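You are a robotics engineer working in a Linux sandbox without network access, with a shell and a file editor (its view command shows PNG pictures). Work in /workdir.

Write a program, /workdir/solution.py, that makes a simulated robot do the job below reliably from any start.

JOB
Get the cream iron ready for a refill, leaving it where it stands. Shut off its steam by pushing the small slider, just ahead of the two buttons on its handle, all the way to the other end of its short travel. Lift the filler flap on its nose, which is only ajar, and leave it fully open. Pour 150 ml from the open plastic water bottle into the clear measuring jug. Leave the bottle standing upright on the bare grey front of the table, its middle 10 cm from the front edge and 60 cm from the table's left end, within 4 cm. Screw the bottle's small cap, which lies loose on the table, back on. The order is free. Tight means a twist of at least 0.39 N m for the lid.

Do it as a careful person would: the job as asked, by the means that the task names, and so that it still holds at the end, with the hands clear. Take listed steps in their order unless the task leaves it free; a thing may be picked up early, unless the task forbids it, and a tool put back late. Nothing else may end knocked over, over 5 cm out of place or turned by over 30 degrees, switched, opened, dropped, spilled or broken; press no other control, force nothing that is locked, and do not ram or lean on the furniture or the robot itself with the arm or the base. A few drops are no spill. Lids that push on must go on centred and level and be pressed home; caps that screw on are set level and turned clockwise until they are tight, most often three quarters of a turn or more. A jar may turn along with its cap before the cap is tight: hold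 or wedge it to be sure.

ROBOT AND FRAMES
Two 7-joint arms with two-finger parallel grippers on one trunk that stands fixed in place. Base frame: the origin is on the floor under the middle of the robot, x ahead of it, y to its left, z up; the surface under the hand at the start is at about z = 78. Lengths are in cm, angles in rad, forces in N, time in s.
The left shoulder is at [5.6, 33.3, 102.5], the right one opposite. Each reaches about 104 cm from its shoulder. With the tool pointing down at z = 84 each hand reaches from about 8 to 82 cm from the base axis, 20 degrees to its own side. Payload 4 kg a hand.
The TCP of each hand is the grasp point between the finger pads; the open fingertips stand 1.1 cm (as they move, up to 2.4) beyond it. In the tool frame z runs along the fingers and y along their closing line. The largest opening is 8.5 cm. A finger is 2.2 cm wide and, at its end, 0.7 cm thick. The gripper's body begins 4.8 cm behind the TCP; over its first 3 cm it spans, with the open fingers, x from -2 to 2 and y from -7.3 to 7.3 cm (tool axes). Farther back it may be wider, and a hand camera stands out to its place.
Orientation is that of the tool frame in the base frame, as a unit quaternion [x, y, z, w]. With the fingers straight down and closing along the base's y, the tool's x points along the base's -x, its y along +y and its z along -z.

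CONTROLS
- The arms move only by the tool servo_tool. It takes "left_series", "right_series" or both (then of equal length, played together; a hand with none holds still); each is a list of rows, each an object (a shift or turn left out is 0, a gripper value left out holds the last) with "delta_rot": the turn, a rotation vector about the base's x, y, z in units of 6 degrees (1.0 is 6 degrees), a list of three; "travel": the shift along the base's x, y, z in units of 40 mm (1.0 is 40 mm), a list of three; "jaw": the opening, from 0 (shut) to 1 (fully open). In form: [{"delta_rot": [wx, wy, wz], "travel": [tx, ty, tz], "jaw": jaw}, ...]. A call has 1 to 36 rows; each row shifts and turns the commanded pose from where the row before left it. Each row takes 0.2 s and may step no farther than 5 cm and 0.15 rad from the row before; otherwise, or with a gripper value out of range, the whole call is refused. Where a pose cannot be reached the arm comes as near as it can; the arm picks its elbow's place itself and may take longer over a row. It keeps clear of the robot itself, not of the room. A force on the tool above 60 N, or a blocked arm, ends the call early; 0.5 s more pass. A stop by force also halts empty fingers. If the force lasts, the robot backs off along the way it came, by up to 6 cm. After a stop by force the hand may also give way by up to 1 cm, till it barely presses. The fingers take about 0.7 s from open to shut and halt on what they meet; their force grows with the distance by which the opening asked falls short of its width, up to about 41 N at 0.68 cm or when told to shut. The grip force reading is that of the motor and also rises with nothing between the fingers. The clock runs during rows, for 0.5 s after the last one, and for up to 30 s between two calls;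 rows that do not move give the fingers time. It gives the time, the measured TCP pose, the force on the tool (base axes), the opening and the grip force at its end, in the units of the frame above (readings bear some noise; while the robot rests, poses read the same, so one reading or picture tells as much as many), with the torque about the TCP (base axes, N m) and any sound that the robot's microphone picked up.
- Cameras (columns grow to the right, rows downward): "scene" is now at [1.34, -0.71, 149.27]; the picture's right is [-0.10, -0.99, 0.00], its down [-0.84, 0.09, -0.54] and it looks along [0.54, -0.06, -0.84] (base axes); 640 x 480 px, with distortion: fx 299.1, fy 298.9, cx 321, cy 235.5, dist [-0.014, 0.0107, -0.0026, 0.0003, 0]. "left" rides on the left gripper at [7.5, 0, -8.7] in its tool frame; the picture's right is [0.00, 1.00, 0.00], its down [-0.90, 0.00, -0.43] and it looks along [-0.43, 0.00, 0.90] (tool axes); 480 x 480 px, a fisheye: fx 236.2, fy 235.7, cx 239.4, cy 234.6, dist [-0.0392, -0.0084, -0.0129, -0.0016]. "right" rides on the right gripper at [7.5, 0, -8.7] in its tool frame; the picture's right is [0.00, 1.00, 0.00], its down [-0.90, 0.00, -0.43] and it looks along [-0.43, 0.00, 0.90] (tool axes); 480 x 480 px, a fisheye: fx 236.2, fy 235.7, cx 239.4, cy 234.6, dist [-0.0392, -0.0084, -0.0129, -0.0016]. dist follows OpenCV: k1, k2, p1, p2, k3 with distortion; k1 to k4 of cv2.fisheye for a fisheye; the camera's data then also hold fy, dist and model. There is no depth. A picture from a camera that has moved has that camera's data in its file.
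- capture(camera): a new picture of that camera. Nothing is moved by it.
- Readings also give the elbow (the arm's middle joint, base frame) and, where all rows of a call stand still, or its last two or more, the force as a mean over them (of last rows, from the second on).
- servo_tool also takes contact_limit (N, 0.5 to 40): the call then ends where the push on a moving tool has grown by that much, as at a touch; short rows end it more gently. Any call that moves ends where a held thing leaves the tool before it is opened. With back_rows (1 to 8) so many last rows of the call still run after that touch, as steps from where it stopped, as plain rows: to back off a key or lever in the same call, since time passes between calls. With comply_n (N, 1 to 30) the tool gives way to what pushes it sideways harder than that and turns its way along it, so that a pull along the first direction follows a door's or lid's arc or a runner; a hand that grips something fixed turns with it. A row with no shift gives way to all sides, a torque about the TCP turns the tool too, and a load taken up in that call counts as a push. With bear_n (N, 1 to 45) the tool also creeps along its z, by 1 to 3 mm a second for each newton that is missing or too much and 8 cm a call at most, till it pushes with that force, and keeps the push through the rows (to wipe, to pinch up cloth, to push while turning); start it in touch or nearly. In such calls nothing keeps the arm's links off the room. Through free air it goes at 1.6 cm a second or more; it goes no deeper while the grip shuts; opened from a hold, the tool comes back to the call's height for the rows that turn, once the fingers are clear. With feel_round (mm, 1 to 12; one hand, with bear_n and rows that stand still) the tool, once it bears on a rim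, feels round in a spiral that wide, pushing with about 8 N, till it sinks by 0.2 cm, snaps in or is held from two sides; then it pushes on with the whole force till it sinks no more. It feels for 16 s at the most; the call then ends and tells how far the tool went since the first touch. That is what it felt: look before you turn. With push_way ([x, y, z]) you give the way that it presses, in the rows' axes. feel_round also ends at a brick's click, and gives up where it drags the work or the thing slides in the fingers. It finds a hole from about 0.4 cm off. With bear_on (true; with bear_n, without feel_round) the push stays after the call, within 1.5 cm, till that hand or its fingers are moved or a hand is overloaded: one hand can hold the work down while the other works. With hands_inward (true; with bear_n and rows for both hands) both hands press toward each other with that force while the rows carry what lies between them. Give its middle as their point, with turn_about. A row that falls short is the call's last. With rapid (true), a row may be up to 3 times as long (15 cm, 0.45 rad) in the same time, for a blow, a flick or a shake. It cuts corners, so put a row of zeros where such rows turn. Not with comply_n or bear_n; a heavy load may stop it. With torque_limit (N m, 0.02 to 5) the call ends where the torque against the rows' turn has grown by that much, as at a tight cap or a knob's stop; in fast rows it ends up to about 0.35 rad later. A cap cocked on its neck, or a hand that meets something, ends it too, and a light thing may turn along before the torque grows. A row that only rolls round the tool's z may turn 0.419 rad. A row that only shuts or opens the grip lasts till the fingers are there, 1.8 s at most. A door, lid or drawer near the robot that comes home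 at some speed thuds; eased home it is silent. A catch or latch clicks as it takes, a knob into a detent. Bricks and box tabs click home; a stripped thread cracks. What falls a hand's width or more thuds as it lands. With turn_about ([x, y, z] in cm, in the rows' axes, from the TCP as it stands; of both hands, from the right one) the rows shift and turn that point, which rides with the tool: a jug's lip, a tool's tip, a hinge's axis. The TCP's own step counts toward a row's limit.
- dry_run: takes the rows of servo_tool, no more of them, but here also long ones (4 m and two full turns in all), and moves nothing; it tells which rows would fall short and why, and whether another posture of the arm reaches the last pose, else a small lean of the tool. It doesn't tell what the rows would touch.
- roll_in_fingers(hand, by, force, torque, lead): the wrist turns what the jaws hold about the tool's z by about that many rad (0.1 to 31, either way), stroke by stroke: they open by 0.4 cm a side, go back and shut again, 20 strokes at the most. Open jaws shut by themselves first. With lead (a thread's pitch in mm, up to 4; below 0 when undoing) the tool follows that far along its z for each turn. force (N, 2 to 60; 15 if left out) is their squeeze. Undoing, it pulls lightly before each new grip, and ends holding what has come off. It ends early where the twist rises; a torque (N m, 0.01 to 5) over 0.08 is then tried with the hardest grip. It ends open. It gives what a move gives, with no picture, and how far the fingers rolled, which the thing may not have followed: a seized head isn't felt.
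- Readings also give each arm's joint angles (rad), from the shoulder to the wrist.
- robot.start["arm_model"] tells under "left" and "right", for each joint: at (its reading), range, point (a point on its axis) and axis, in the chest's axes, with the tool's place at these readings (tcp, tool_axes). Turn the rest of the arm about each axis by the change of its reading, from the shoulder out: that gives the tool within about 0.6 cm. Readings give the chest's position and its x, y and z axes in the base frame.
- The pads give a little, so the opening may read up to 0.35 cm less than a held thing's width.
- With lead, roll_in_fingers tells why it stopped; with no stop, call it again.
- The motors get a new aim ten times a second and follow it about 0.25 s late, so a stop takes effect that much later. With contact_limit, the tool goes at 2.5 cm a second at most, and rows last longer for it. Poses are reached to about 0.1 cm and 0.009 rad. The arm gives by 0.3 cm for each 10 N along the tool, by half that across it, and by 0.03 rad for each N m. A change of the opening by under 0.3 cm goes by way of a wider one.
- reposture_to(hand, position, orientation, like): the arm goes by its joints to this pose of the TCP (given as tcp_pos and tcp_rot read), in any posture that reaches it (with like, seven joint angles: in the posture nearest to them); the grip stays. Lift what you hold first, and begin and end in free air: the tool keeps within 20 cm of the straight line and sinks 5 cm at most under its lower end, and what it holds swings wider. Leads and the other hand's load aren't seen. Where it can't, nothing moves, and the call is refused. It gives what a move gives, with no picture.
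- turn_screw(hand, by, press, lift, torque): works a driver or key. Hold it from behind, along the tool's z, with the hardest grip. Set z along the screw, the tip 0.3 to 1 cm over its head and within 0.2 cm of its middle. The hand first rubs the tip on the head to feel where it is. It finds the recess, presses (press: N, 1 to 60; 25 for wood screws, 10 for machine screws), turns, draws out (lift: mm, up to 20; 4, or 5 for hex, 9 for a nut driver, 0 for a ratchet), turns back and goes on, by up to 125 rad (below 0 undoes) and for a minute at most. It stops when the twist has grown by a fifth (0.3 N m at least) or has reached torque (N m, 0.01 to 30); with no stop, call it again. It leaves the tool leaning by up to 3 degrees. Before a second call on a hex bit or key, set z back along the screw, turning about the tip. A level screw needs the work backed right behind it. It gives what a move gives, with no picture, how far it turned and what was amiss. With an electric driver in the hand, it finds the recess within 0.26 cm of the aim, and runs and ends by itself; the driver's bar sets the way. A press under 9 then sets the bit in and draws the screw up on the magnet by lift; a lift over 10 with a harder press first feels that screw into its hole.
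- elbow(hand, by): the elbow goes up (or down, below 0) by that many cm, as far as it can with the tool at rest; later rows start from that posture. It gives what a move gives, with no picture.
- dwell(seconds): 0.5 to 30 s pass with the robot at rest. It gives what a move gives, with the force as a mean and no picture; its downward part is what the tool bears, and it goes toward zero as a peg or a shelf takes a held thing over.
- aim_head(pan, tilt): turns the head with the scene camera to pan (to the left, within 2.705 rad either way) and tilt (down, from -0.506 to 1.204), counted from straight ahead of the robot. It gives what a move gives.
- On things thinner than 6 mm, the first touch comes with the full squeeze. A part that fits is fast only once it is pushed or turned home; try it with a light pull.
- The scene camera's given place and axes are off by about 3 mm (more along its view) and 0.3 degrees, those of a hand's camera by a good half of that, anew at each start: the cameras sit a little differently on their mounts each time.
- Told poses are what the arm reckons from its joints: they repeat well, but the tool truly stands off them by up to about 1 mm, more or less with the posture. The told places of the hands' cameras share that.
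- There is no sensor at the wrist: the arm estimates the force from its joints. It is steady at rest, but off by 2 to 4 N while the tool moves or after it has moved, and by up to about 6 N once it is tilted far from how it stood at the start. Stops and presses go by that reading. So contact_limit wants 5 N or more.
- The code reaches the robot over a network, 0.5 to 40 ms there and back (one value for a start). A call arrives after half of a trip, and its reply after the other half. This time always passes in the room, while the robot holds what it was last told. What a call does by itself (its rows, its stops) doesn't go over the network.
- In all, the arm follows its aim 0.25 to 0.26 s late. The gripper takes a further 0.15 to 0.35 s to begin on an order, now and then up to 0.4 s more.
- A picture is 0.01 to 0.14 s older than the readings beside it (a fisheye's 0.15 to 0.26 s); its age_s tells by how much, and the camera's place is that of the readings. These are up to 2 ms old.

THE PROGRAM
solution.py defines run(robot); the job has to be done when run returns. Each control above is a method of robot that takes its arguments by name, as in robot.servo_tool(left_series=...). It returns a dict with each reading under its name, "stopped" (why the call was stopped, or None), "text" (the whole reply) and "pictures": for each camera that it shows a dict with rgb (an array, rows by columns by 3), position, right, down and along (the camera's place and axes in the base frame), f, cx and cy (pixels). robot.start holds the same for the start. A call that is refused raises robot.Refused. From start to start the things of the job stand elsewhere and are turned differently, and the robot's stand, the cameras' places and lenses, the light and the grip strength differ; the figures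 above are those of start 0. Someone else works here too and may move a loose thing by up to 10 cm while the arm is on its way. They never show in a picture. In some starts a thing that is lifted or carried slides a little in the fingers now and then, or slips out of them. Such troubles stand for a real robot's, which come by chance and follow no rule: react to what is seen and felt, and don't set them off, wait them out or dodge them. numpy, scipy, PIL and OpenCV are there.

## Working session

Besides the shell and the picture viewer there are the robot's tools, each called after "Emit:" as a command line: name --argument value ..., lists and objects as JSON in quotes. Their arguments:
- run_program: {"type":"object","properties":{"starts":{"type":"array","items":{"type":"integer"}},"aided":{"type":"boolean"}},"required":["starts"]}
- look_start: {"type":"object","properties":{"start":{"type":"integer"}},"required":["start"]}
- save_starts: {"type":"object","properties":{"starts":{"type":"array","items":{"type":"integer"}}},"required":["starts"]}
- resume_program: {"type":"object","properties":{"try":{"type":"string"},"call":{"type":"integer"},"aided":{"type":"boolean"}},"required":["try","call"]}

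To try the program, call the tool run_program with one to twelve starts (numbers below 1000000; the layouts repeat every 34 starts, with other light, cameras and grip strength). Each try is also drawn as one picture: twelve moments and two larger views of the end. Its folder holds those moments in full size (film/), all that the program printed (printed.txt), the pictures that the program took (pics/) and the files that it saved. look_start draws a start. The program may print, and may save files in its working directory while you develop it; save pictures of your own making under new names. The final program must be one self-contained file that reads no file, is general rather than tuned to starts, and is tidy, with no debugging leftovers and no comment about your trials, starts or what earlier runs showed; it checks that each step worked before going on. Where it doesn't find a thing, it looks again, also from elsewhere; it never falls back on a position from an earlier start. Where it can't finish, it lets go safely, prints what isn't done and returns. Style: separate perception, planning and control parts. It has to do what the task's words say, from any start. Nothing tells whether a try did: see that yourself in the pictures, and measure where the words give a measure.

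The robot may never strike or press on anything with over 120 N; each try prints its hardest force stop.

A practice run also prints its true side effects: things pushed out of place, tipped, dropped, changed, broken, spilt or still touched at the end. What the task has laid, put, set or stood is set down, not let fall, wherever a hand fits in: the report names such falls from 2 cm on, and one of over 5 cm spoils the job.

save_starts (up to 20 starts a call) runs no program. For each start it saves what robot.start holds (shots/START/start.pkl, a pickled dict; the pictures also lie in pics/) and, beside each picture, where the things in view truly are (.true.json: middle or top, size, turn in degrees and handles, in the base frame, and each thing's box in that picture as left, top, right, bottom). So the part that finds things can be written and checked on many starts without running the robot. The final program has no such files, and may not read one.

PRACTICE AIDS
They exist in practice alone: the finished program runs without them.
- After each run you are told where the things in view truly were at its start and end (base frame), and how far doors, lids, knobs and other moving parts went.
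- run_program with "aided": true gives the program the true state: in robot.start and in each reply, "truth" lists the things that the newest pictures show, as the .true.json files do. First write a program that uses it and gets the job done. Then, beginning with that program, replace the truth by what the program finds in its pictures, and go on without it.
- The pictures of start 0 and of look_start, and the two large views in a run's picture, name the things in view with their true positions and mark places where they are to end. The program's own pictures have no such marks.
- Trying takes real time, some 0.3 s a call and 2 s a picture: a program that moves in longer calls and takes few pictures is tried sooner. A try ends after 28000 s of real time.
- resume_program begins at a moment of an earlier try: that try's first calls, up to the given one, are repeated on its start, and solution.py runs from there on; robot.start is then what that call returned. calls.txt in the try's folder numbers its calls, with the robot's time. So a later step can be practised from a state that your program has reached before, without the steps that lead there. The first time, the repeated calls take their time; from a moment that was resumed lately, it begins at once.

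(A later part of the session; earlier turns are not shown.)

```bash
cd /workdir && cat src/d_routes.py src/e_control.py
```

```text
# ======================================================================================
# Planning: the scene, the water, and the routes of the job
# ======================================================================================

HOVER = TABLE_TOP + 32.0     # level tools begin and end their routes at this height
PARK = {"left": vec(38, 42, 122), "right": vec(38, -42, 122)}
CARRY = 2.5                  # the open bottle travels this far above the table
GRIP_PITCH = deg(8)
READY_TILT, FULL_TILT = deg(68), deg(93)
POUR_SLACK = 4.0             # ml that may be missing
CAP_DROP = 2.45              # from the TCP down to the held cap's lower edge
CAP_TURN = 2.1               # the first turn of the cap, made by the wrist
CAP_PRESS = 8.0              # N with which the cap is set on


@dataclass
class Scene:
    """What is known of the table and the things on it; a thing's place is its foot."""
    table: Table = None
    bottle: np.ndarray = None
    jug: np.ndarray = None
    handle: float = None
    cap: np.ndarray = None
    iron: Iron = None

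    def goal(self):
        return self.table.spot(GOAL_FROM_FRONT, GOAL_FROM_LEFT)

    def frame(self):
        return self.table or Table(vec(18, 56, TABLE_TOP), 0.0)

    def clutter(self):
        return box(self.frame().corner, self.frame().heading, (0, -300, -100), (300, 300, BOTTLE_HEIGHT + 0.5))

    def obstacles(self):
        """The table, its things, and the room beyond its back and its ends, which is taken to be walled."""
        def block(low, high):
            return box(self.frame().corner, self.frame().heading, low, high)
        found = [("table", block((0, -300, -100), (300, 300, 0))),
                 ("cloth", block((32, -300, -100), (300, 300, 1))),
                 ("room", block((TABLE_DEPTH - 14, -300, -100), (300, 300, 10))),
                 ("room", block((TABLE_DEPTH - 1, -300, -100), (300, 300, 300))),
                 ("room", block((-300, 16, -100), (300, 300, 300))),
                 ("room", block((-300, -300, -100), (300, -TABLE_LENGTH - 16, 300))),
                 ("robot", cylinder(vec(-5, 0, 0), 6, 170)), ("robot", balls(vec(-2, 0, 150)[None], 12)),
                 ("robot", box(np.zeros(3), 0, (-30, -100, 0), (30, 100, 75)))]
        if self.bottle is not None:
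            found += [("bottle", cylinder(self.bottle, BOTTLE_RADIUS, TABLE_TOP + 15)),
                      ("bottle", cylinder(self.bottle, 2.2, TABLE_TOP + BOTTLE_HEIGHT + 0.4))]
        if self.jug is not None:
            top = TABLE_TOP + JUG_RIM[1]
            if self.handle is None:
                found += [("jug", cylinder(self.jug, 7.2, top)), ("jug", cylinder(self.jug, 10.1, top - 0.7))]
            else:
                found += [("jug", cylinder(self.jug + out * bearing(self.handle), radius, top - low))
                          for out, radius, low in ((0, JUG_RIM[0], 0), (-5.2, 2.0, 0), (8.0, 2.3, 0.7))]
        if self.cap is not None:
            found += [("cap", cylinder(self.cap, CAP_RADIUS, TABLE_TOP + CAP_HEIGHT - 0.5))]
        if self.iron is not None:
            found += [("iron", box(self.iron.origin, self.iron.heading, (-20.5, -6.4, -20), (9, 6.4, 1))),
                      ("iron", box(self.iron.origin, self.iron.heading, (2, -2, -20), (6, 2, 3.5))),
                      ("cord", cylinder(self.iron.spot(vec(-16, -3, 0)), 6, self.iron.origin[2] + 4.5))]
        return found


@dataclass
class Grip:
    """How the bottle sits in a hand."""
    foot: np.ndarray     # in the tool frame
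    frame: np.ndarray    # the tool's frame when the bottle is upright and the fingers point along x

    @staticmethod
    def nominal(height=GRIP_HEIGHT):
        frame = tool_frame(0.0, GRIP_PITCH)
        return Grip(-height * UP @ frame, frame)

    def axis(self):
        return UP @ self.frame

    def has_slid(self):
        nominal = Grip.nominal()
        return abs(self.foot @ self.axis() + GRIP_HEIGHT) > MOST_SLIDE or norm(self.axis() - nominal.axis()) > deg(8)

    def stand(self, pos, rot):
        """The foot and the heading of the bottle at a pose of the tool."""
        return pos + apply(rot, self.foot), heading_of(apply(rot, self.frame[0]))

    def tilt(self, rot):
        return np.arccos(apply(rot, self.axis()) @ UP)

    def leg(self, foot, heading, lean=np.eye(3)):
        rot = lean @ rotation(scaled(heading, UP)) @ self.frame
        load = np.array([(*(self.foot + height * self.axis()), radius) for height, radius in
                         ((2.6, 3.0), (6.5, 3.3), (10, 3.3), (13, 3.2), (16, 2.3), (19.5, 1.7))])
        return Leg(foot - apply(rot, self.foot), rot, ("table", "cloth"), 6.4, load, ("bottle",))


def volume_below(level):
    heights = np.arange(BOTTLE_INSIDE[0, 0], BOTTLE_HEIGHT, 0.01)
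    return np.pi * (inner_radius(heights[heights < level]) ** 2).sum() * 0.01


def volume_kept(tilts):
    """What the bottle holds when it is tilted so far."""
    heights = np.arange(BOTTLE_INSIDE[0, 0], BOTTLE_HEIGHT, 0.05)
    radii = inner_radius(heights)
    surface = radii[-1] - (BOTTLE_HEIGHT - heights) / np.tan(np.asarray(tilts)[..., None])
    angles = np.arccos(np.clip(surface / radii, -1, 1))
    return (radii ** 2 * (angles - np.sin(angles) * np.cos(angles))).sum(axis=-1) * 0.05


class Flow:
    """Doses the water in goes. It runs at RATE times the square of its excess over what the bottle's tilt would keep."""

    RATE = 0.0037                # per ml and s
    HOLD, RAMPS = 4.0, 1.8       # s that a go's tilt is meant to be held, and s that tilting and righting add to that
    DOUBT = 40.0                 # ml more that may run, if the bottle can turn in the fingers as it tilts

    def __init__(self, way):
        self.bias = -self.DOUBT * abs(np.cos(way))    # what the bottle keeps beyond its reckoning
        self.volume = self.amount = self.tilt = self.hold = None

    def excess(self, amount, hold):
        """The excess of which that amount runs in a go."""
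        return amount / 2 + np.sqrt(amount ** 2 / 4 + amount / (self.RATE * (hold + self.RAMPS)))

    def plan_tilt(self, volume, missing):
        """The tilt for the next go; a large one stays short of what is missing."""
        self.volume, self.amount = volume, missing - 0.2 * max(0.0, missing - 30)
        tilts = np.linspace(FULL_TILT, READY_TILT, 200)
        return np.interp(volume - self.excess(self.amount, self.HOLD) - self.bias, volume_kept(tilts), tilts)

    def plan_hold(self, tilt):
        """How long to hold the tilt that was truly reached."""
        last = max(self.volume - self.amount - volume_kept(tilt) - self.bias, 1.0)
        hold = (1 / last - 1 / (last + self.amount)) / self.RATE - self.RAMPS
        self.tilt, self.hold = tilt, float(np.clip(hold, 0.5, 2 * self.HOLD))
        return self.hold

    def learn(self, volume):
        """Takes in what the go has left in the bottle."""
        self.bias = self.volume - volume_kept(self.tilt) - self.excess(max(self.volume - volume, 0.0), self.hold)


def hovering(pos, height=HOVER):
    return flat(pos) + height * UP


def camera_on(target, rot, distance):
    """Where the TCP stands when the hand's camera looks at the target from that distance."""
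    return target - apply(rot, vec(7.5, 0, -8.7) + scaled(distance, unit(vec(-0.43, 0, 0.9))))


def park_stage(hand):
    def build(_, heading):
        return [Leg(PARK[hand], tool_frame(heading, deg(70)))], 0
    return {"heading": (-0.1, 0.1)}, build


def look_stage(target, heading):
    def build(_, aside, pitch, distance):
        rot = tool_frame(heading + aside, pitch)
        return [Leg(camera_on(target, rot, distance), rot)], 5 * aside ** 2
    return {"aside": (-0.8, 0.8), "pitch": (0.3, 1.2), "distance": (40, 55)}, build


def withdraw_stage(opening):
    """Back along the fingers, then up and out of the clutter."""
    def build(last, back, x, y, height):
        behind = last.pos - scaled(back, last.rot[..., 2])
        clear = vec(behind[:, 0] + x, behind[:, 1] + y, np.maximum(behind[:, 2], height))
        legs = [Leg(behind, last.rot, ("bottle", "cap", "table", "cloth", "iron"), opening), Leg(clear, last.rot, (), opening)]
        return legs, 0.3 * np.abs(back - 10) + 0.2 * np.hypot(x, y) + (HOVER - height)
    return {"back": (2, 14), "x": (-12, 12), "y": (-12, 12), "height": (HOVER - 6, HOVER)}, build


# ----------------------------------------------------------------------------------- bottle

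def fetch_legs(foot, heading, height=GRIP_HEIGHT):
    """From above and behind, to just short of the standing bottle, to the grip."""
    rot = tool_frame(heading, GRIP_PITCH)
    grip = foot + height * UP
    short = grip - 11 * rot[..., 2]
    return [Leg(hovering(short - 2 * bearing(heading)), rot), Leg(short, rot), Leg(grip, rot, ("bottle",))]


def fetch_stage(foot, height=GRIP_HEIGHT):
    return {"heading": (-np.pi, np.pi)}, lambda _, heading: (fetch_legs(foot, heading, height), 0)


def carry_legs(scene, grip, last, end, turn, bend):
    """By a bent way, low over the table, while the hand turns; with a cost for nearing the table's edge."""
    start, heading = grip.stand(last.pos, last.rot)
    via = (start + end) / 2 + scaled(bend, unit(np.cross(UP, end - start)))
    legs = [grip.leg(hovering(foot, TABLE_TOP + CARRY), heading + share * turn) for foot, share in ((start, 0), (via, 0.5), (end, 1))]
    inward = ((foot - scene.table.corner) @ bearing(scene.table.heading) for foot in (via, end))
    return legs, np.abs(turn) + 0.1 * np.abs(bend) + sum(4 * np.maximum(0, 5 - depth) for depth in inward)


def tilted_leg(grip, jug, heading, way, tilt):
    """The bottle tilted toward `way`, its lip a little short of the jug's middle and above its rim."""
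    lean = rotation(scaled(tilt, np.cross(UP, bearing(way))))
    above = np.interp(tilt, [READY_TILT, FULL_TILT], [6.0, 3.0])
    lip = jug + (JUG_RIM[1] + above) * UP - 1.3 * bearing(way)
    return grip.leg(lip - apply(lean, BOTTLE_HEIGHT * UP + 1.2 * bearing(way)), heading, lean)


def pour_stage(scene, grip):
    """To the jug's side, over it and back. A tilt about the fingers' length is best, as it cannot turn the bottle in them."""
    def build(last, turn, bend, way, apart):
        heading = grip.stand(last.pos, last.rot)[1] + turn
        legs, cost = carry_legs(scene, grip, last, scene.jug - scaled(apart, bearing(heading + way)), turn, bend)
        tilted = [tilted_leg(grip, scene.jug, heading, heading + way, tilt) for tilt in (READY_TILT, FULL_TILT, READY_TILT)]
        return legs + tilted + legs[-1:], cost + 600 * np.cos(way) ** 2
    return {"turn": (-2.8, 2.8), "bend": (-25, 25), "way": (-1.9, 1.9), "apart": (12.5, 17)}, build


def stand_stage(scene, grip):
    """To the goal, down, and away with the open hand."""
    def build(last, goal_turn, goal_bend, goal_x, goal_y):
        heading, goal = grip.stand(last.pos, last.rot)[1] + goal_turn, scene.goal() + vec(goal_x, goal_y, 0)
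        legs, cost = carry_legs(scene, grip, last, goal, goal_turn, goal_bend)
        leave = [replace(leg, gone=("bottle",)) for leg in fetch_legs(goal, heading)[1::-1]]
        return legs + [grip.leg(goal, heading)] + leave, cost + 3 * (goal_x ** 2 + goal_y ** 2)
    return {"goal_turn": (-2.8, 2.8), "goal_bend": (-25, 25), "goal_x": (-1.7, 1.7), "goal_y": (-1.7, 1.7)}, build


# -------------------------------------------------------------------------------------- cap

def downward(heading):
    return tool_frame(heading, np.pi / 2)


def cap_leg(pos, heading, *near):
    return Leg(pos, downward(heading), near, 3.2, np.array([(0, 0, 1.6, 1.6)]), ("cap", "holder"))


def pick_stage(cap, shoulder):
    """From above, down to the cap, and up with it."""
    def build(_, heading, inward):
        rot = downward(heading)
        hover = hovering(cap + scaled(inward, unit(flat(shoulder - cap))), HOVER - 4)
        legs = [Leg(hover, rot), Leg(cap + 9 * UP, rot, ("cap",)), Leg(cap + CAP_DROP * UP, rot, ("cap", "table", "cloth"), 5.0)]
        return [replace(leg, gone=("holder",)) for leg in legs] + [cap_leg(cap + 9 * UP, heading, "table", "cloth")], 0.2 * inward
    return {"heading": (-np.pi, np.pi), "inward": (0, 20)}, build


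def hover_stage(bottle):
    """To above a cap that already sits on the neck."""
    return {"heading": (-np.pi, np.pi)}, lambda _, heading: ([Leg(bottle + (BOTTLE_HEIGHT + 9) * UP, downward(heading))], 0)


def screw_stage(bottle):
    """With the cap to over the bottle's neck, down onto it, and round by the cap's first turn."""
    def build(last, turn):
        heading = heading_of(last.rot[..., 0]) + turn
        neck = bottle + (BOTTLE_HEIGHT + CAP_DROP - 0.6) * UP
        aside = flat(last.pos - bottle)
        legs = [cap_leg(neck + 6 * UP + scaled(np.minimum(10.0, norm(aside)), unit(aside)), heading, "bottle"),
                cap_leg(neck + 6 * UP, heading, "bottle")]
        legs += [Leg(neck, downward(heading - share * CAP_TURN), ("bottle", "holder"), 4.5, gone=("cap",)) for share in (0, 0.5, 1)]
        return legs, np.abs(turn)
    return {"turn": (-1.5, 1.5)}, build


# ------------------------------------------------------------------------------------- iron

def slider_legs(iron, pitch, push):
    """Two places to look from, then the shut fingertips' lower edge over, behind and against the slider."""
    rot = tool_frame(iron.heading, pitch)
    way = iron.way(SLIDER_WAY)
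    behind = iron.origin + 0.3 * np.cross(way, iron.way(vec(0, 1, 0))) - 1.0 * way - apply(rot, vec(-1.1, 0, 2.4))
    middle = iron.spot(vec(1.5, 0, 0))
    return ([Leg(camera_on(middle, rot, 28), rot), Leg(camera_on(middle, rot, 20), rot, ("iron",))]
            + [Leg(pos, rot, ("iron",), 0.0) for pos in (behind + 2 * UP, behind, behind + (1.0 + push) * way)])


def slider_stage(iron):
    return {"pitch": (deg(42), deg(58))}, lambda _, pitch: (slider_legs(iron, pitch, 1.0), 200 * (pitch - deg(50)) ** 2)


# The way of the finger's upper edge under the flap, as distance and slope from the hinge.
FLAP_STROKE = ((8.4, -44), (6.16, -42), (5.2, -28), (4.6, -10), (4.5, 10), (4.5, 30), (4.5, 44))


def flap_legs(iron, side, pitch, aside, last):
    """From the iron's left (side 1) or right, the shut fingers go in ahead of the nose and lift the flap."""
    rot = tool_frame(iron.heading - side * np.pi / 2 + aside, pitch, side * deg(25))
    edge = apply(rot, vec(1.1, 0.7 * side, 1.4))
    stroke = [iron.spot(HINGE + reach * vec(np.cos(deg(slope)), 0, np.sin(deg(slope)))) - edge
              for reach, slope in FLAP_STROKE + ((4.5, last),)]
    wait = stroke[0] + iron.way(vec(0, 11 * side, 2))
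    away = stroke[-1] + iron.way(vec(1.5, 0, -1.5))
    return ([Leg(hovering(wait + iron.way(vec(0, 4 * side, 0))), rot), Leg(wait, rot)]
            + [Leg(pos, rot, ("iron",), 0.0) for pos in stroke + [away, wait]])


def flap_stage(iron, side):
    def build(_, pitch, aside):
        return flap_legs(iron, side, pitch, aside, 52), 300 * (pitch - deg(10)) ** 2 + 300 * aside ** 2
    return {"pitch": (deg(5), deg(18)), "aside": (-0.2, 0.2)}, build

# ======================================================================================
# Control: moves, grips and pictures
# ======================================================================================

class Controller:
    """The robot's calls, with its newest readings."""

    ROW_TIME, MOST_ROWS = 0.2, 36

    def __init__(self, robot):
        self.robot = robot
        self.readings = dict(robot.start)
        self.settled = True
        chest = np.array(self.readings["chest position"]), np.array(self.readings["chest axes"])
        self.arms = {hand: ArmModel(hand, robot.start["arm_model"][hand], *chest) for hand in HANDS}

    def call(self, name, **arguments):
        try:
            reply = getattr(self.robot, name)(**arguments)
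        except self.robot.Refused as refusal:
            raise CallRefused(f"the robot refused a call ({refusal})") from None
        self.readings.update(reply)
        self.settled = name in ("dwell", "capture")
        return reply

    def pose(self, hand):
        return (np.array(self.readings[hand + "_tcp_pos"]),
                Rotation.from_quat(self.readings[hand + "_tcp_rot"]).as_matrix())

    def posture(self, hand):
        return np.array(self.readings[hand + "_joint angles"])

    def opening(self, hand):
        return self.readings[hand + "_grip_width"]

    def force(self, hand):
        return np.array(self.readings[hand + "_ft_force"])

    def play(self, hand, poses, **options):
        """Steps through the poses, from the first one; tells why it was stopped, if it was."""
        rows = [{"travel": ((pos - last_pos) / 4).tolist(), "delta_rot": (turn_between(last_rot, rot) / deg(6)).tolist()}
                for (last_pos, last_rot), (pos, rot) in zip(poses, poses[1:])]
        for first in range(0, len(rows), self.MOST_ROWS):
            stopped = self.call("servo_tool", **{hand + "_series": rows[first:first + self.MOST_ROWS]}, **options)["stopped"]
            if stopped:
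                return stopped
        return None

    def glide(self, hand, pos, rot=None, speed=15.0, turn_speed=0.5, **options):
        """A straight move that starts and ends gently; tells why it was stopped, if it was."""
        start_pos, start_rot = self.pose(hand)
        shift = pos - start_pos
        turn = np.zeros(3) if rot is None else turn_between(start_rot, rot)
        rows = int(max(norm(shift) / speed, norm(turn) / turn_speed) * np.pi / 2 / self.ROW_TIME) + 2
        shares = 0.5 - 0.5 * np.cos(np.linspace(0, np.pi, rows + 1))
        return self.play(hand, [(start_pos + s * shift, rotation(s * turn) @ start_rot) for s in shares], **options)

    def move(self, hand, pos, rot=None, **options):
        """A glide that has to arrive."""
        stopped = self.glide(hand, pos, rot, **options)
        now_pos, now_rot = self.pose(hand)
        if stopped or norm(now_pos - pos) > 1.0 or (rot is not None and norm(turn_between(now_rot, rot)) > 0.06):
            raise StepFailed(f"the {hand} hand did not arrive ({stopped or 'out of reach'})")

    def creep(self, hand, shift, limit, speed=1.0):
        """Goes slowly until the hand meets something; tells whether it did."""
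        pos, rot = self.pose(hand)
        rows = int(norm(shift) / speed / self.ROW_TIME) + 1
        return self.play(hand, [(pos + s * shift, rot) for s in np.linspace(0, 1, rows + 1)], contact_limit=limit) is not None

    def press(self, hand, force, turn=0.0, **options):
        """Bears down along the fingers for two seconds, while the hand turns about the upright."""
        rows = [{"delta_rot": [0.0, 0.0, turn / deg(6) / 10]}] * 10
        self.call("servo_tool", **{hand + "_series": rows}, bear_n=force, **options)

    def swing(self, hand, postures):
        """Goes by the joints through the postures, in pieces short enough to stay on that way; tells whether the arm could."""
        for goal in postures:
            start = self.posture(hand)
            pieces = int(np.abs((goal - start) * [1, 1, 1, 1, 0.6, 0.6, 0.3]).max() / 0.8) + 1
            for share in np.arange(1, pieces + 1) / pieces:
                posture = start + share * (goal - start)
                pos, rot = self.arms[hand].forward(posture[None])[:2]
                try:
                    stopped = self.call("reposture_to", hand=hand, position=pos[0].tolist(), like=posture.tolist(),
                                        orientation=Rotation.from_matrix(rot[0]).as_quat().tolist())["stopped"]
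                except CallRefused:
                    return False
                if stopped:
                    raise StepFailed(f"the {hand} arm was stopped ({stopped})")
        return True

    def set_jaw(self, hand, opening):
        self.call("servo_tool", **{hand + "_series": [{"jaw": float(np.clip(opening / 8.5, 0, 1))}]})

    def wait(self, seconds):
        self.call("dwell", seconds=seconds)

    def picture(self, camera):
        if not self.settled:
            self.wait(0.5)
        return self.call("capture", camera=camera)["pictures"][camera]
```

```bash
cd /workdir && sed -n 1,340p src/f_job.py
```

```text
class Eyes:
    """The cameras, with the true places of those on the hands."""

    def __init__(self, control):
        self.control = control
        self.mounts = dict.fromkeys(HANDS)

    def look(self, camera):
        picture = self.control.picture(camera)
        if camera not in HANDS:
            return View(picture)
        tcp, tool = self.control.pose(camera)
        if self.mounts[camera] is None and self.control.opening(camera) > 8.4:
            self.mounts[camera] = find_mount(View(picture), tcp, tool)
        return View(picture, None if self.mounts[camera] is None else tcp + tool @ self.mounts[camera])

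    def look_all(self):
        return [self.look(camera) for camera in ("scene",) + HANDS]

    def held_bottle(self, hand, last):
        """How the bottle now sits in the hand, and the hand's view as if the bottle stood upright at the origin."""
        view, frame, grip = self.look(hand), Grip.nominal().frame, GRIP_HEIGHT * UP
        tcp, tool = self.control.pose(hand)
        view = view.carried(frame @ tool.T, tcp, grip)
        found = find_held_bottle(view.unsqueezed(), grip + frame @ last.foot, turn_between(last.frame, frame)[1])
        if found is None:
            raise StepFailed("the bottle is not seen between the fingers")
        foot, lean = found
        righting = rotation(vec(0, -lean, 0))
        return Grip((foot - grip) @ frame, righting @ frame), view.carried(righting, foot, np.zeros(3)).unsqueezed()

    def held_cap(self, hand, *others):
        """The foot of the cap in a hand that points down, as that hand's camera and the others see it."""
        views = [self.look(camera) for camera in (hand,) + others]
        foot = find_raised_cap(views, self.control.pose(hand)[0] - CAP_DROP * UP)
        if foot is None or abs(self.control.opening(hand) - 2 * CAP_RADIUS) > 0.4:
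            raise StepFailed("the cap does not sit level between the fingers")
        return foot


class Mover:
    """Plans in the known scene and takes the arms to the plans' beginnings."""

    FAIR_COST = 90.0

    def __init__(self, control, scene):
        self.control, self.scene, self.rng = control, scene, np.random.default_rng(0)

    def body(self, hand, posture):
        centres, radii = self.control.arms[hand].spheres(posture[None])
        return balls(centres[0], radii + 0.5)

    def planner(self, hand, more=()):
        arms, other = self.control.arms, OTHER[hand]
        robot = [("robot", self.body(other, self.control.posture(other))),
                 ("robot", cylinder(arms[other].shoulder, 7, 110)), ("robot", cylinder(arms[hand].shoulder, 5.5, 92))]
        return Planner(arms[hand], self.scene.obstacles() + robot + list(more), self.scene.clutter(), self.control.posture(hand), self.rng)

    def best(self, routes, hint=None, from_here=False):
        """The best plan of those for some (hand, route) pairs, or None. The search is widened while the plans are poor."""
        plans = []
        for count in (500, 1500, 1500):
            for hand, route in routes:
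                plan = self.planner(hand).search(route, self.control.pose(hand) if from_here else None, hint, count)
                plans += [plan] if plan else []
            if any(plan.cost < self.FAIR_COST for plan in plans):
                break
        return min(plans, key=lambda plan: plan.cost, default=None)

    def onward(self, hand, route, hint=None):
        """A plan from where the hand stands."""
        plan = self.best([(hand, route)], hint, from_here=True)
        if plan is None:
            raise StepFailed(f"there is no clear route on for the {hand} hand")
        return plan

    def begin(self, plan):
        for detour in (0.0, 0.4, 0.7, 1.0, 1.4):
            way = plan and self.planner(plan.hand).way_to(plan.postures[0], detour)
            if way and self.control.swing(plan.hand, way):
                return plan
        raise StepFailed("there is no clear route to the work")

    def follow(self, hand, legs, **options):
        for leg in legs:
            pos, rot = self.control.pose(hand)
            if norm(leg.pos - pos) > 0.1 or norm(turn_between(rot, leg.rot)) > 0.01:
                self.control.move(hand, leg.pos, leg.rot, **options)

    def park(self, hand):
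        """Takes an empty hand out of the clutter and to its place at the side."""
        if norm(self.control.pose(hand)[0] - PARK[hand]) > 3:
            if self.planner(hand).headroom(self.control.posture(hand)[None])[0] < 0:
                self.follow(hand, self.onward(hand, [withdraw_stage(self.control.opening(hand))]).parts[0], speed=8)
            self.begin(self.best([(hand, [park_stage(hand)])]))
        if self.control.opening(hand) < 8.3:
            self.control.set_jaw(hand, 8.5)


# ======================================================================================
# The job
# ======================================================================================

class Job:
    ATTEMPTS = 5
    HEAD_TILT = 0.95

    def __init__(self, robot):
        self.control = Controller(robot)
        self.eyes = Eyes(self.control)
        self.scene = Scene()
        self.mover = Mover(self.control, self.scene)
        self.surveyed = False
        self.bottle_hand = self.cap_hand = self.grip = None
        self.first_volume = None
        self.cap_way = []
        self.poured = self.seated = self.capped = False

    def run(self):
        steps = [("pouring the water", self.pour_water), ("standing the bottle in its place", self.place_bottle),
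                 ("screwing the cap on", self.cap_bottle), ("shutting off the steam", self.shut_steam),
                 ("opening the filler flap", self.open_flap), ("leaving the bottle in its place", self.check_bottle)]
        undone = [name for name, step in steps if not self.attempt(name, step)]
        print("Not done: " + "; ".join(undone) if undone else "The job is done.")

    def attempt(self, name, step):
        for _ in range(self.ATTEMPTS):
            try:
                if not self.surveyed:
                    self.survey()
                step()
                return True
            except StepFailed as failure:
                print(f"While {name}: {failure}.")
                self.let_go()
        return False

    def let_go(self):
        """Sets down what the hands hold and takes them away."""
        self.surveyed = False
        for action in (self.drop_cap_off, self.drop_bottle_off, lambda: self.mover.park("left"), lambda: self.mover.park("right")):
            try:
                action()
            except StepFailed as failure:
                print(f"While letting go: {failure}.")

    # ------------------------------------------------------------------------------ looking

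    def vantages(self):
        """Views of the table: from the resting robot, then with the head turned, then from the hands."""
        yield self.eyes.look_all()
        for pan in (0.5, -0.5):
            self.control.call("aim_head", pan=pan, tilt=self.HEAD_TILT)
            view = self.eyes.look("scene")
            self.control.call("aim_head", pan=0.0, tilt=self.HEAD_TILT)
            yield [view]
        for hand, right in (("left", 40), ("right", 85), ("left", 65)):
            plan = self.mover.best([(hand, [look_stage(self.scene.frame().spot(22, right), 0.0)])])
            if plan:
                self.mover.begin(plan)
                view = self.eyes.look(hand)
                self.mover.park(hand)
                yield [view]

    def survey(self):
        """Finds the table and the things on it afresh."""
        scene = self.scene
        self.control.call("aim_head", pan=0.0, tilt=self.HEAD_TILT)
        scene.table = scene.table or find_table(self.eyes.look_all()[:1])
        for hand in HANDS:
            self.mover.park(hand)
        scene.bottle = scene.jug = scene.handle = scene.cap = scene.iron = None
        seen = []
        for views in self.vantages():
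            if not seen or scene.table is None:
                scene.table = find_table(views[:1]) or scene.table
            seen += views
            if scene.table is None:
                continue
            front = scene.table.front_area()
            if scene.bottle is None:
                scene.bottle = find_bottle(views, front)
            if scene.jug is None:
                scene.jug = find_jug(views, front)
            if scene.jug is not None and scene.handle is None:
                scene.handle = find_handle(seen, scene.jug)
            if scene.cap is None and not self.seated:
                scene.cap = find_cap(views, front)
            scene.iron = scene.iron or find_iron(views, scene.table.back_area())
            if not self.missing("bottle", "jug", "handle", "iron") and (self.seated or scene.cap is not None):
                break
        self.surveyed = True

    def missing(self, *names):
        return [name for name in ("table",) + names if getattr(self.scene, name) is None]

    def need(self, *names):
        if self.missing(*names):
            raise StepFailed("not found: the " + ", the ".join(self.missing(*names)))

    @staticmethod
    def confirmed(name, found, expected, within):
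        if found is None or norm(flat(found - expected)) > within:
            raise StepFailed(f"the {name} is not where it was")
        return found

    # ------------------------------------------------------------------------------- bottle

    def grasp_bottle(self, plan, height=GRIP_HEIGHT):
        """Closes in on the bottle, looking at it at each stop, and grips it."""
        hand, heading, scene = self.mover.begin(plan).hand, plan.choice["heading"], self.scene
        planned = scene.bottle

        def look(within):
            return self.confirmed("bottle", find_bottle([self.eyes.look(hand)], (planned, (12, 12))), planned, within)
        look(3.5)
        for _ in range(3):
            self.mover.follow(hand, fetch_legs(scene.bottle, heading, height)[1:2])
            last, scene.bottle = scene.bottle, look(3.0)
            if norm(scene.bottle - last) < 0.7:
                break
        self.close_on_bottle(hand, heading, height)

    def close_on_bottle(self, hand, heading, height=GRIP_HEIGHT):
        foot = self.scene.bottle
        self.mover.follow(hand, fetch_legs(foot, heading, height)[2:], speed=8)
        self.confirmed("bottle", find_ring(self.eyes.look(hand), foot + RING_HEIGHT * UP, [1.5, 1.5, 0.3]), foot, 1.2)
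        self.bottle_hand, self.grip = hand, Grip.nominal(height)
        self.control.set_jaw(hand, 0)
        if not self.holds_bottle():
            raise StepFailed("the grip missed the bottle")

    def check_grip(self):
        """Measures the grip anew; gives the view of the bottle in its own axes."""
        self.grip, view = self.eyes.held_bottle(self.bottle_hand, self.grip)
        return view

    def bottle_stand(self):
        return self.grip.stand(*self.control.pose(self.bottle_hand))

    def holds_bottle(self):
        return abs(self.control.opening(self.bottle_hand) - 2 * BOTTLE_RADIUS) < 0.8

    def hold_upright(self, height, **options):
        """Rights the held bottle where it is, with its foot that high above the table."""
        foot, heading = self.bottle_stand()
        self.mover.follow(self.bottle_hand, [self.grip.leg(hovering(foot, TABLE_TOP + height), heading)], speed=5, **options)

    def carry(self, legs):
        """Follows legs with the upright bottle, and makes up for its sliding in the fingers."""
        planned = self.grip
        for leg in legs:
            self.mover.follow(self.bottle_hand, [self.grip.leg(*planned.stand(leg.pos, leg.rot))], speed=14)
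            self.check_grip()

    def take_bottle(self, *stages):
        """Grips and lifts the bottle in a way that suits the stages to come; gives the plan, or None if there is none."""
        self.need("bottle", "jug", "iron")
        route = [fetch_stage(self.scene.bottle)] + [stage(self.scene, Grip.nominal()) for stage in stages]
        plan = self.mover.best([(hand, route) for hand in HANDS])
        if plan:
            self.grasp_bottle(plan)
            self.lift_bottle()
        return plan

    def lift_bottle(self):
        self.check_grip()
        self.hold_upright(CARRY)
        self.check_grip()

    def mend_grip(self):
        """Stands a bottle that has slid far in the fingers on the table, and grips it anew."""
        for _ in range(3):
            if not self.grip.has_slid():
                return
            hand, heading = self.bottle_hand, self.bottle_stand()[1]
            self.set_bottle_down()
            self.close_on_bottle(hand, heading)
            self.lift_bottle()
        raise StepFailed("the bottle keeps sliding in the fingers")

    def set_bottle_down(self):
        hand = self.bottle_hand
        self.hold_upright(0.7, contact_limit=15)
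        for _ in range(3):
            height = self.bottle_stand()[0][2] - TABLE_TOP
            if height < 0.3 and self.control.creep(hand, -(height + 0.5) * UP, 6) or height < -0.4:
                break
            self.control.creep(hand, -(height - 0.2) * UP, 6)
        self.release_bottle()

    def release_bottle(self):
        self.scene.bottle = hovering(self.bottle_stand()[0], TABLE_TOP)
        self.control.set_jaw(self.bottle_hand, 8.5)
        self.bottle_hand = None

    def leave_bottle(self, hand):
        """Backs the open hand off and sees that the bottle stands."""
        pos, rot = self.control.pose(hand)
        legs = fetch_legs(self.scene.bottle, heading_of(rot[:, 2]), pos[2] - TABLE_TOP)
        self.mover.follow(hand, legs[1:2], speed=8)
        view = self.eyes.look(hand)
        self.scene.bottle = self.confirmed("bottle", find_bottle([view], (self.scene.bottle, (12, 12))), self.scene.bottle, 1.5)
        self.mover.follow(hand, legs[:1])
        return view

    def stand_bottle(self, hint=None):
        """Carries the held bottle to the goal and leaves it there."""
        hand = self.bottle_hand
        self.carry(self.mover.onward(hand, [stand_stage(self.scene, self.grip)], hint).parts[0][:3])
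        self.set_bottle_down()
        self.leave_bottle(hand)
        self.mover.park(hand)

    def drop_bottle_off(self):
        """Stands a held bottle on the table where it is."""
        if self.bottle_hand is None:
            return
        try:
            if self.holds_bottle() and self.bottle_stand()[0][2] > TABLE_TOP + 0.25:
                with suppress(StepFailed):
                    self.check_grip()
                self.set_bottle_down()
        finally:
            if self.bottle_hand:
                self.release_bottle()

    def at_goal(self):
        return norm(self.scene.bottle - self.scene.goal()) < 2.9

    def move_bottle(self):
        plan = self.take_bottle(stand_stage)
        if plan is None:
            raise StepFailed("no arm can take the bottle")
        self.stand_bottle(plan.choice)

    def place_bottle(self):
        self.need("bottle")
```

```bash
cd /workdir && sed -n 341,640p src/f_job.py; cat exp/dev.py; cat tmp/lv2.py tmp/lv3.py; ls runs | tail -30
```

```text
        if not self.at_goal():
            self.move_bottle()
            if not self.at_goal():
                raise StepFailed("the bottle stands off its place")

    def check_bottle(self):
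        self.survey()
        self.place_bottle()

    # -------------------------------------------------------------------------------- water

    def pour_water(self):
        if self.poured:
            return
        plan = self.take_bottle(pour_stage, stand_stage)
        if plan is None:
            self.move_bottle()
            plan = self.take_bottle(pour_stage, stand_stage)
        if plan is None:
            raise StepFailed("no arm can bring the bottle over the jug")
        volume = self.measure_water()
        self.first_volume = self.first_volume or volume
        target = self.first_volume - POUR_VOLUME
        plan = self.approach_jug(plan.choice)
        flow = Flow(plan.choice["way"])
        for _ in range(8):
            if volume - target < POUR_SLACK:
                break
            if self.tip_bottle(plan.choice["way"], flow.plan_tilt(volume, volume - target), flow):
                volume = self.measure_water()
                flow.learn(volume)
            else:
                plan = self.approach_jug(plan.choice)
        else:
            raise StepFailed("too little water has run")
        self.poured = True
        print(f"Poured about {self.first_volume - volume:.0f} ml.")
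        self.stand_bottle(plan.choice)

    def measure_water(self):
        """The volume in the held bottle, once two looks agree on it."""
        last = None
        for _ in range(6):
            self.mend_grip()
            self.hold_upright(CARRY)
            self.control.wait(1.0)
            view = self.check_grip()
            level = None if self.grip.has_slid() else find_level(view, np.zeros(3), 5.0, 17.0)
            if level is not None and last is not None and abs(level - last) < 0.11:
                return volume_below((level + last) / 2)
            last = level
        raise StepFailed("the water's level cannot be made out")

    def jug_moved(self):
        """Looks whether the jug, which the hand and the bottle may partly hide, has left its place."""
        last = self.scene.jug
        views = self.eyes.look_all()
        found = find_jug(views, (last, (13, 13)), 0.25)
        if found is not None and norm(found - last) < 1.3:
            return False
        self.scene.jug = find_jug(views, (last, (13, 13)))
        self.need("jug")
        self.scene.handle = find_handle(views, self.scene.jug)
        return True

    def approach_jug(self, hint):
        self.jug_moved()
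        for _ in range(3):
            route = [pour_stage(self.scene, self.grip), stand_stage(self.scene, self.grip)]
            plan = self.mover.onward(self.bottle_hand, route, hint)
            for leg in plan.parts[0][1:3]:
                self.carry([leg])
                if self.jug_moved():
                    break
            else:
                return plan
        raise StepFailed("the jug does not stay in its place")

    def tip_bottle(self, way, tilt, flow):
        """Tilts the bottle over the jug for a while, and rights it beside the jug again; tells whether it could pour."""
        self.mend_grip()
        hand, jug = self.bottle_hand, self.scene.jug
        foot, heading = self.bottle_stand()

        def tilted(angle):
            return tilted_leg(self.grip, jug, heading, heading + way, angle)
        try:
            self.mover.follow(hand, [tilted(READY_TILT)], speed=10)
            self.check_grip()
            if self.jug_moved() or self.grip.has_slid():
                return False
            self.mover.follow(hand, [tilted(READY_TILT), tilted(tilt)], speed=3, turn_speed=0.15)
            self.control.wait(flow.plan_hold(self.grip.tilt(self.control.pose(hand)[1])))
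            return True
        finally:
            if self.holds_bottle():
                self.mover.follow(hand, [tilted(READY_TILT)], speed=8)
                self.control.wait(1.0)
                self.mover.follow(hand, [self.grip.leg(foot, heading)], speed=10)

    # ---------------------------------------------------------------------------------- cap

    def plan_capping(self):
        """Plans for the hand that holds the bottle and for the one that turns the cap."""
        scene, found = self.scene, []
        for holder in HANDS:
            hold = self.mover.planner(holder).search([fetch_stage(scene.bottle, HOLD_HEIGHT)])
            if hold:
                planner = self.mover.planner(OTHER[holder], [("holder", self.mover.body(holder, hold.postures[-1]))])
                first = hover_stage(scene.bottle) if self.seated else pick_stage(scene.cap, planner.arm.shoulder)
                bring = planner.search([first, screw_stage(scene.bottle)])
                found += [(hold, bring)] if bring else []
        if not found:
            raise StepFailed("the arms cannot hold the bottle and reach its neck")
        return min(found, key=lambda plans: plans[0].cost + plans[1].cost)

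    def pick_cap(self, plan):
        hand, scene = self.mover.begin(plan).hand, self.scene
        rot = downward(plan.choice["heading"])
        for height, opening in ((9.0, 8.5), (CAP_DROP + 3.0, 5.0), (CAP_DROP, 5.0)):
            found = find_cap([self.eyes.look(hand)], (scene.cap, (12, 12) if height > CAP_DROP else (2, 2)), 0.33)
            scene.cap = self.confirmed("cap", found, scene.cap, 3.0 if height > CAP_DROP else 0.8)
            if abs(self.control.opening(hand) - opening) > 0.5:
                self.control.set_jaw(hand, opening)
            self.control.move(hand, scene.cap + height * UP, rot, speed=2 * height)
        self.cap_hand, self.cap_way = hand, [Leg(scene.cap + (CAP_DROP + 1.5) * UP, rot)]
        self.control.set_jaw(hand, 0)
        self.mover.follow(hand, self.cap_way, speed=5)
        self.eyes.held_cap(hand)
        for leg in [Leg(scene.cap + 9 * UP, rot)] + plan.parts[1][:2]:
            self.mover.follow(hand, [leg])
            self.cap_way.append(leg)

    def drop_cap_off(self):
        """Leaves a held cap on the neck if it sits there, or else lays it back where it was taken."""
        hand, self.cap_hand = self.cap_hand, None
        if hand is None:
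            return
        try:
            if not self.seated and self.control.opening(hand) > 1.0:
                self.lay_cap_back(hand)
        finally:
            self.control.set_jaw(hand, 5.0)

    def lay_cap_back(self, hand):
        """Takes the cap back the way that it came, once the other hand is out of that."""
        self.mover.follow(hand, self.cap_way[-1:], speed=6)
        self.drop_bottle_off()
        self.mover.park(OTHER[hand])
        self.mover.follow(hand, self.cap_way[::-1])
        self.control.creep(hand, -1.7 * UP, 6)

    def find_rim(self):
        """The middle of the steadied bottle's rim, seen by both hands."""
        views = self.eyes.look(self.cap_hand), self.eyes.look(self.bottle_hand)
        ring = find_neck(*views, self.bottle_stand()[0] + RING_HEIGHT * UP)
        if ring is None:
            raise StepFailed("the bottle's neck is not seen")
        return ring + (BOTTLE_HEIGHT - RING_HEIGHT) * UP

    def seat_cap(self):
        """Sets the held cap onto the neck of the steadied bottle until it sinks, and starts it on the thread."""
        hand = self.cap_hand
        rot = downward(heading_of(self.control.pose(hand)[1][:, 0]))
        for _ in range(4):
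            self.control.move(hand, self.bottle_stand()[0] + (BOTTLE_HEIGHT + CAP_DROP + 4.0) * UP, rot, speed=6)
            rim = self.find_rim()
            self.control.move(hand, rim + (CAP_DROP + 1.1) * UP, rot, speed=4)
            foot = self.eyes.held_cap(hand, self.bottle_hand)
            touch = self.control.pose(hand)[0] + rim - foot
            self.control.move(hand, touch + 0.3 * UP, rot, speed=3)
            for options in ({}, {"feel_round": 5}):
                self.control.press(hand, CAP_PRESS, **options)
                if self.control.pose(hand)[0][2] < touch[2] - 0.3:
                    self.seated, self.scene.cap = True, None
                    self.control.press(hand, CAP_PRESS, -CAP_TURN, torque_limit=0.3)
                    return
        raise StepFailed("the cap does not go onto the neck")

    def find_seated_cap(self):
        foot = find_raised_cap([self.eyes.look(hand) for hand in HANDS], self.bottle_stand()[0] + (BOTTLE_HEIGHT - 0.7) * UP)
        if foot is None:
            raise StepFailed("the cap is not seen on the neck")
        return foot

    def regrip_cap(self, hand):
        foot = self.find_seated_cap()
        self.cap_hand = hand
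        self.control.set_jaw(hand, 5.0)
        self.control.move(hand, foot + CAP_DROP * UP, speed=4)

    def tighten_cap(self):
        """Rolls the cap until it resists, then lifts the hand and sees that the cap has come down."""
        hand = self.cap_hand
        for _ in range(3):
            stopped = self.control.call("roll_in_fingers", hand=hand, by=8.0, force=20, torque=1.5 * TIGHT, lead=THREAD_PITCH)["stopped"]
            if stopped:
                break
        if not stopped or "torque" not in stopped:
            raise StepFailed(f"the cap did not come tight ({stopped})")
        self.control.move(hand, self.control.pose(hand)[0] + 7 * UP, speed=8)
        if self.find_seated_cap()[2] > TABLE_TOP + BOTTLE_HEIGHT - 0.6:
            raise StepFailed("the cap has not come down on its thread")
        self.cap_hand, self.capped = None, True

    def cap_bottle(self):
        if self.capped:
            return
        self.need("bottle", "jug", "iron", *(() if self.seated else ("cap",)))
        hold, bring = self.plan_capping()
        if self.seated:
            self.mover.begin(bring)
        else:
            self.pick_cap(bring)
        self.grasp_bottle(self.mover.best([(hold.hand, [fetch_stage(self.scene.bottle, HOLD_HEIGHT)])], hold.choice), HOLD_HEIGHT)
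        if self.seated:
            self.regrip_cap(bring.hand)
        else:
            self.seat_cap()
        self.tighten_cap()
        self.release_bottle()
        self.leave_bottle(hold.hand)
        for hand in (hold.hand, bring.hand):
            self.mover.park(hand)

    # --------------------------------------------------------------------------------- iron

    def inspect_iron(self):
        """Finds the iron's nose closely, from above its handle; gives the hand, its pitch and its view."""
        self.need("iron")
        plan = self.mover.begin(self.mover.best([(hand, [slider_stage(self.scene.iron)]) for hand in HANDS]))
        pitch = plan.choice["pitch"]
        for index, reach in ((0, 4.0), (1, 1.0)):
            self.mover.follow(plan.hand, [slider_legs(self.scene.iron, pitch, 0)[index]])
            view = self.look_at_nose(plan.hand, reach)
        return plan.hand, pitch, view

    def look_at_nose(self, hand, reach):
        view = self.eyes.look(hand)
        iron = find_nose([view], self.scene.iron, reach) or find_nose([view], self.scene.iron, reach, BUTTONS)
        if iron is None:
            raise StepFailed("the iron's nose is not where it was")
        self.scene.iron = iron
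        return view

    def shut_steam(self):
        hand, pitch, view = self.inspect_iron()
        for push in (0.9, 1.05, 1.2, None):
            travel = slider_travel(view, self.scene.iron)
            if travel is not None and travel > SLIDER_TRAVEL - 0.1:
                break
            if push is None:
                raise StepFailed("the slider is not seen at its front end")
            _, look, over, behind, pushed = slider_legs(self.scene.iron, pitch, push)
            self.control.set_jaw(hand, 0)
            self.mover.follow(hand, [over], speed=8)
            self.mover.follow(hand, [behind], speed=3)
            self.control.creep(hand, pushed.pos - behind.pos, 12)
            self.control.move(hand, self.control.pose(hand)[0] + 3 * UP - 0.5 * unit(pushed.pos - behind.pos), speed=4)
            self.mover.follow(hand, [look], speed=8)
            self.control.set_jaw(hand, 8.5)
            view = self.look_at_nose(hand, 1.0)
        self.mover.follow(hand, slider_legs(self.scene.iron, pitch, 0)[:1])
        self.mover.park(hand)

    def open_flap(self):
        if not self.scene.iron or not self.scene.iron.exact:
            hand, pitch, _ = self.inspect_iron()
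            self.mover.follow(hand, slider_legs(self.scene.iron, pitch, 0)[:1])
            self.mover.park(hand)
        iron = self.scene.iron
        plan = self.mover.begin(self.mover.best([(hand, [flap_stage(iron, side)]) for hand in HANDS for side in (1, -1)]))
        hand, legs = plan.hand, plan.parts[0]
        side = np.sign((legs[1].pos - iron.origin) @ iron.way(vec(0, 1, 0)))
        self.mover.follow(hand, legs[1:2])
        for last in (51, 54, 57, None):
            slope = flap_slope(self.eyes.look(hand), iron)
            if slope is not None and slope > FLAP_OPEN - deg(3):
                break
            if slope is None or last is None:
                raise StepFailed("the flap is not seen open")
            legs = flap_legs(iron, side, plan.choice["pitch"], plan.choice["aside"], last)
            self.control.set_jaw(hand, 0)
            self.mover.follow(hand, legs[2:3], speed=8)
            self.mover.follow(hand, legs[3:-1], speed=4)
            self.mover.follow(hand, legs[-1:], speed=8)
            self.control.set_jaw(hand, 8.5)
        self.mover.follow(hand, legs[:1])
        self.mover.park(hand)


def run(robot):
    Job(robot).run()


# ---- dev only
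import pickle as _pk, sys as _sys, time as _tm
np.set_printoptions(precision=2, suppress=True, linewidth=200)
_D = {"n": 0, "job": None, "t0": _tm.time(), "f": None, "truth": {}}
def _log(*a):
    c = _D["job"].control if _D["job"] else None
    with open("log.txt", "a") as f:
        print(f"[{c.readings['clock'] if c else 0:6.1f} {_tm.time() - _D['t0']:5.0f}]", *a, file=f)
def _fmt(v):
    if isinstance(v, (float, np.floating)): return f"{v:.3f}"
    if isinstance(v, Iron): return f"Iron({v.origin},{np.degrees(v.heading):.1f})"
    return str(v)
_accepted = accepted
def accepted(found, score, least):
    f = _sys._getframe(1); name = f.f_code.co_name
    if name == "search_table": name = f.f_back.f_code.co_name
    _log("  ", name, _fmt(found), f"score {score:.2f}/{least}", "" if score >= least else "REJECTED")
    return _accepted(found, score, least)
_look = Eyes.look
def _look2(self, camera):
    view = _look(self, camera); r = self.control.readings
    f = _sys._getframe(1); chain = []
    while f and len(chain) < 4: chain.append(f.f_code.co_name); f = f.f_back
    name = f"p{_D['n']:03d}_{camera}"; _D["n"] += 1
    _pk.dump({"pic": r["pictures"][camera], "st": {k: v for k, v in r.items() if k not in ("pictures", "arm_model")}, "mount": dict(self.mounts), "chain": chain}, open(name + ".pkl", "wb"))
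    T = {t["name"]: t for t in r.get("truth") or []}; out = []
    for k, short in (("water bottle", "B"), ("measuring jug", "J"), ("lid", "C")):
        if k in T:
            v = (T[k]["centre"], T[k]["tilt"], T[k]["yaw"] if short == "J" else "")
            if _D["truth"].get(k) != v: out.append(f"{short}{v}")
            _D["truth"][k] = v
    for k in ("iron's steam slider", "iron's filler flap"):
        if k in T and _D["truth"].get(k) != T[k].get("now"): out.append(f"{k[7:]}={T[k].get('now')}"); _D["truth"][k] = T[k].get("now")
    _log(name, "<".join(c for c in chain if c not in ("<listcomp>", "look_all", "attempt", "run")), *out)
    return view
Eyes.look = _look2
_held = Eyes.held_bottle
def _held2(self, hand, last):
    g, v = _held(self, hand, last); n = Grip.nominal()
    _log("   grip foot", n.frame @ g.foot, "lean", np.degrees(turn_between(g.frame, n.frame)[1]).round(2))
    return g, v
Eyes.held_bottle = _held2
_call = Controller.call
def _call2(self, name, **kw):
    r = _call(self, name, **kw)
    if name not in ("capture", "dwell", "aim_head"):
        h = kw.get("hand") or ("left" if "left_series" in kw else "right"); R = self.readings
        extra = [l for l in r["text"].split("\n") if not l.startswith(("left", "right", "chest", "head", "clock", "stopped", "truth"))]
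        _log(name[:6], h[0], len(kw.get(h + "_series", [])), np.array(R[h + "_tcp_pos"]), "w", R[h + "_grip_width"], "F", np.array(R[h + "_ft_force"]), "q", np.array(R[h + "_joint angles"]).round(1), r["stopped"] or "", *[e[:150] for e in extra if e])
    return r
Controller.call = _call2
_search = Planner.search
def _search2(self, route, pose=None, hint=None, count=500):
    t = _tm.process_time(); p = _search(self, route, pose, hint, count)
    _log("PLAN", self.arm.hand, [b.__qualname__.split(".")[0] for _, b in route], count, f"{_tm.process_time() - t:.1f}s", p and (round(p.cost), {k: round(float(v), 2) for k, v in p.choice.items()}))
    if p and len(p.postures) > 1:
        for q, l in zip(p.postures, sum(p.parts, [])): _log("       leg", l.pos.round(1), q.round(1))
    return p
Planner.search = _search2
_tip = Job.tip_bottle
def _tip2(self, way, tilt, *a):
    _log("TIP", np.degrees(tilt).round(2), "keeps", volume_kept(tilt).round(1), "way", round(way, 2), "amount", round(a[0].amount, 1), "bias", round(a[0].bias, 1)); return _tip(self, way, tilt, *a)
Job.tip_bottle = _tip2
_ph = Flow.plan_hold
def _ph2(self, tilt):
    h = _ph(self, tilt); _log("HOLD", np.degrees(tilt).round(2), "keeps", volume_kept(tilt).round(1), "hold", round(h, 2)); return h
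Flow.plan_hold = _ph2
_wait = Controller.wait
def _wait2(self, seconds):
    _wait(self, seconds); j = _D["job"]
    if j.bottle_hand and j.grip.tilt(self.pose(j.bottle_hand)[1]) > deg(75):
        t = j.grip.tilt(self.pose(j.bottle_hand)[1]); _log("AFTER", np.degrees(t).round(2), "keeps", volume_kept(t).round(1))
Controller.wait = _wait2
_mw = Job.measure_water
def _mw2(self, *a):
    v = _mw(self, *a); _log("VOLUME", round(v, 1)); return v
Job.measure_water = _mw2
_print = print
def print(*a, **k):
    if "file" not in k: _log("PRINT", *a)
    _print(*a, **k)
def run(robot):
    job = _D["job"] = Job(robot)
    job.run()
    _log("END")
    if robot.start.get("truth"):
        try: _peek_jug(job)
        except StepFailed as e: _log("peek failed", e)
def _peek_jug(job):
    jug = job.scene.jug
    def build(_, heading, roll, far):
        rot = tool_frame(heading, deg(12), np.sign(roll) * deg(113))
        low = jug + 6.3 * UP - scaled(far, bearing(heading)) - 4.0 * flat(rot[..., 0])
        off = np.abs(np.cos(heading - (job.scene.handle or 0)))
        return [Leg(hovering(low), rot, (), 0.0), Leg(low, rot, ("table", "cloth"), 0.0)], 10 * off
    plan = job.mover.begin(job.mover.best([(h, [({"heading": (-np.pi, np.pi), "roll": (-1, 1), "far": (9, 14)}, build)]) for h in HANDS]))
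    job.control.set_jaw(plan.hand, 0)
    job.mover.follow(plan.hand, plan.parts[0][1:])
    job.eyes.look(plan.hand)
    job.mover.follow(plan.hand, plan.parts[0][:1])
exec(open('/workdir/tmp/lv.py').read())
lv=np.arange(5,17,0.02); out=[]
for d,name,hand,gf,lean,lev,sc in level_cases(['012_start*','013_start*','017_start*','018_start*']):
    try: v=level_view(d,name,hand,gf,lean)
    except Exception as e: continue
    levels=lv[:,None]; middles,radii=levels*UP,inner_radius(levels)[...,None]
    far=arc(v,middles,radii,0.0,np.pi-1.3,np.pi+1.3,40); near=arc(v,middles,radii,0.0,-1.2,1.2,30)
    c=[v.lines(far,1.2).mean(1),-v.border('yellow',far,1.2,0.04).mean(1),v.lines(near,1.2).mean(1),-v.border('yellow',near,1.2,0.04).mean(1),v.border('bright',far,1.2,0.1).mean(1)]
    out.append((d[-12:]+name,lev,np.array(c)))
pickle.dump((lv,out),open('/workdir/tmp/lv2.pkl','wb')); print(len(out))
import pickle,numpy as np
lv,out=pickle.load(open('/workdir/tmp/lv2.pkl','rb'))
rows=[]
for n,lev,c in out:
    if '137' in n and 11<lev<11.4: lev=10.06
    far=c[0]+c[1]; near=c[2]+c[3]; s=np.where(lv>11.38,(far+near)/2,far)
    t=s[np.abs(lv-lev)<0.12].max(); lo=lv<lev-0.35; hi=lv>lev+0.35
    rows.append((n,lev,t,s[lo].max(),lv[lo][s[lo].argmax()],s[hi].max(),lv[hi][s[hi].argmax()]))
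for name,sel in (('high',[r for r in rows if r[1]>12]),('low',[r for r in rows if r[1]<=12])):
    print(name,len(sel))
    for k,t in ((2,'true'),(3,'lower'),(5,'higher')):
        x=sorted(sel,key=lambda r:r[k]*(1 if k==2 else -1))[:5]
        print(' ',t,[(r[0][-14:],r[1],round(float(r[2]),2),round(float(r[k]),2),round(float(r[k+1]),1)) for r in x])
014_start111
014_start112
014_start113
014_start114
015_start102
016_start102
017_start101
017_start74
017_start82
017_start87
017_start88
017_start90
017_start91
017_start93
017_start94
017_start95
017_start96
017_start99
018_start136
018_start137
018_start138
018_start139
018_start140
018_start141
018_start143
018_start144
018_start145
018_start146
018_start147
018_start148
```

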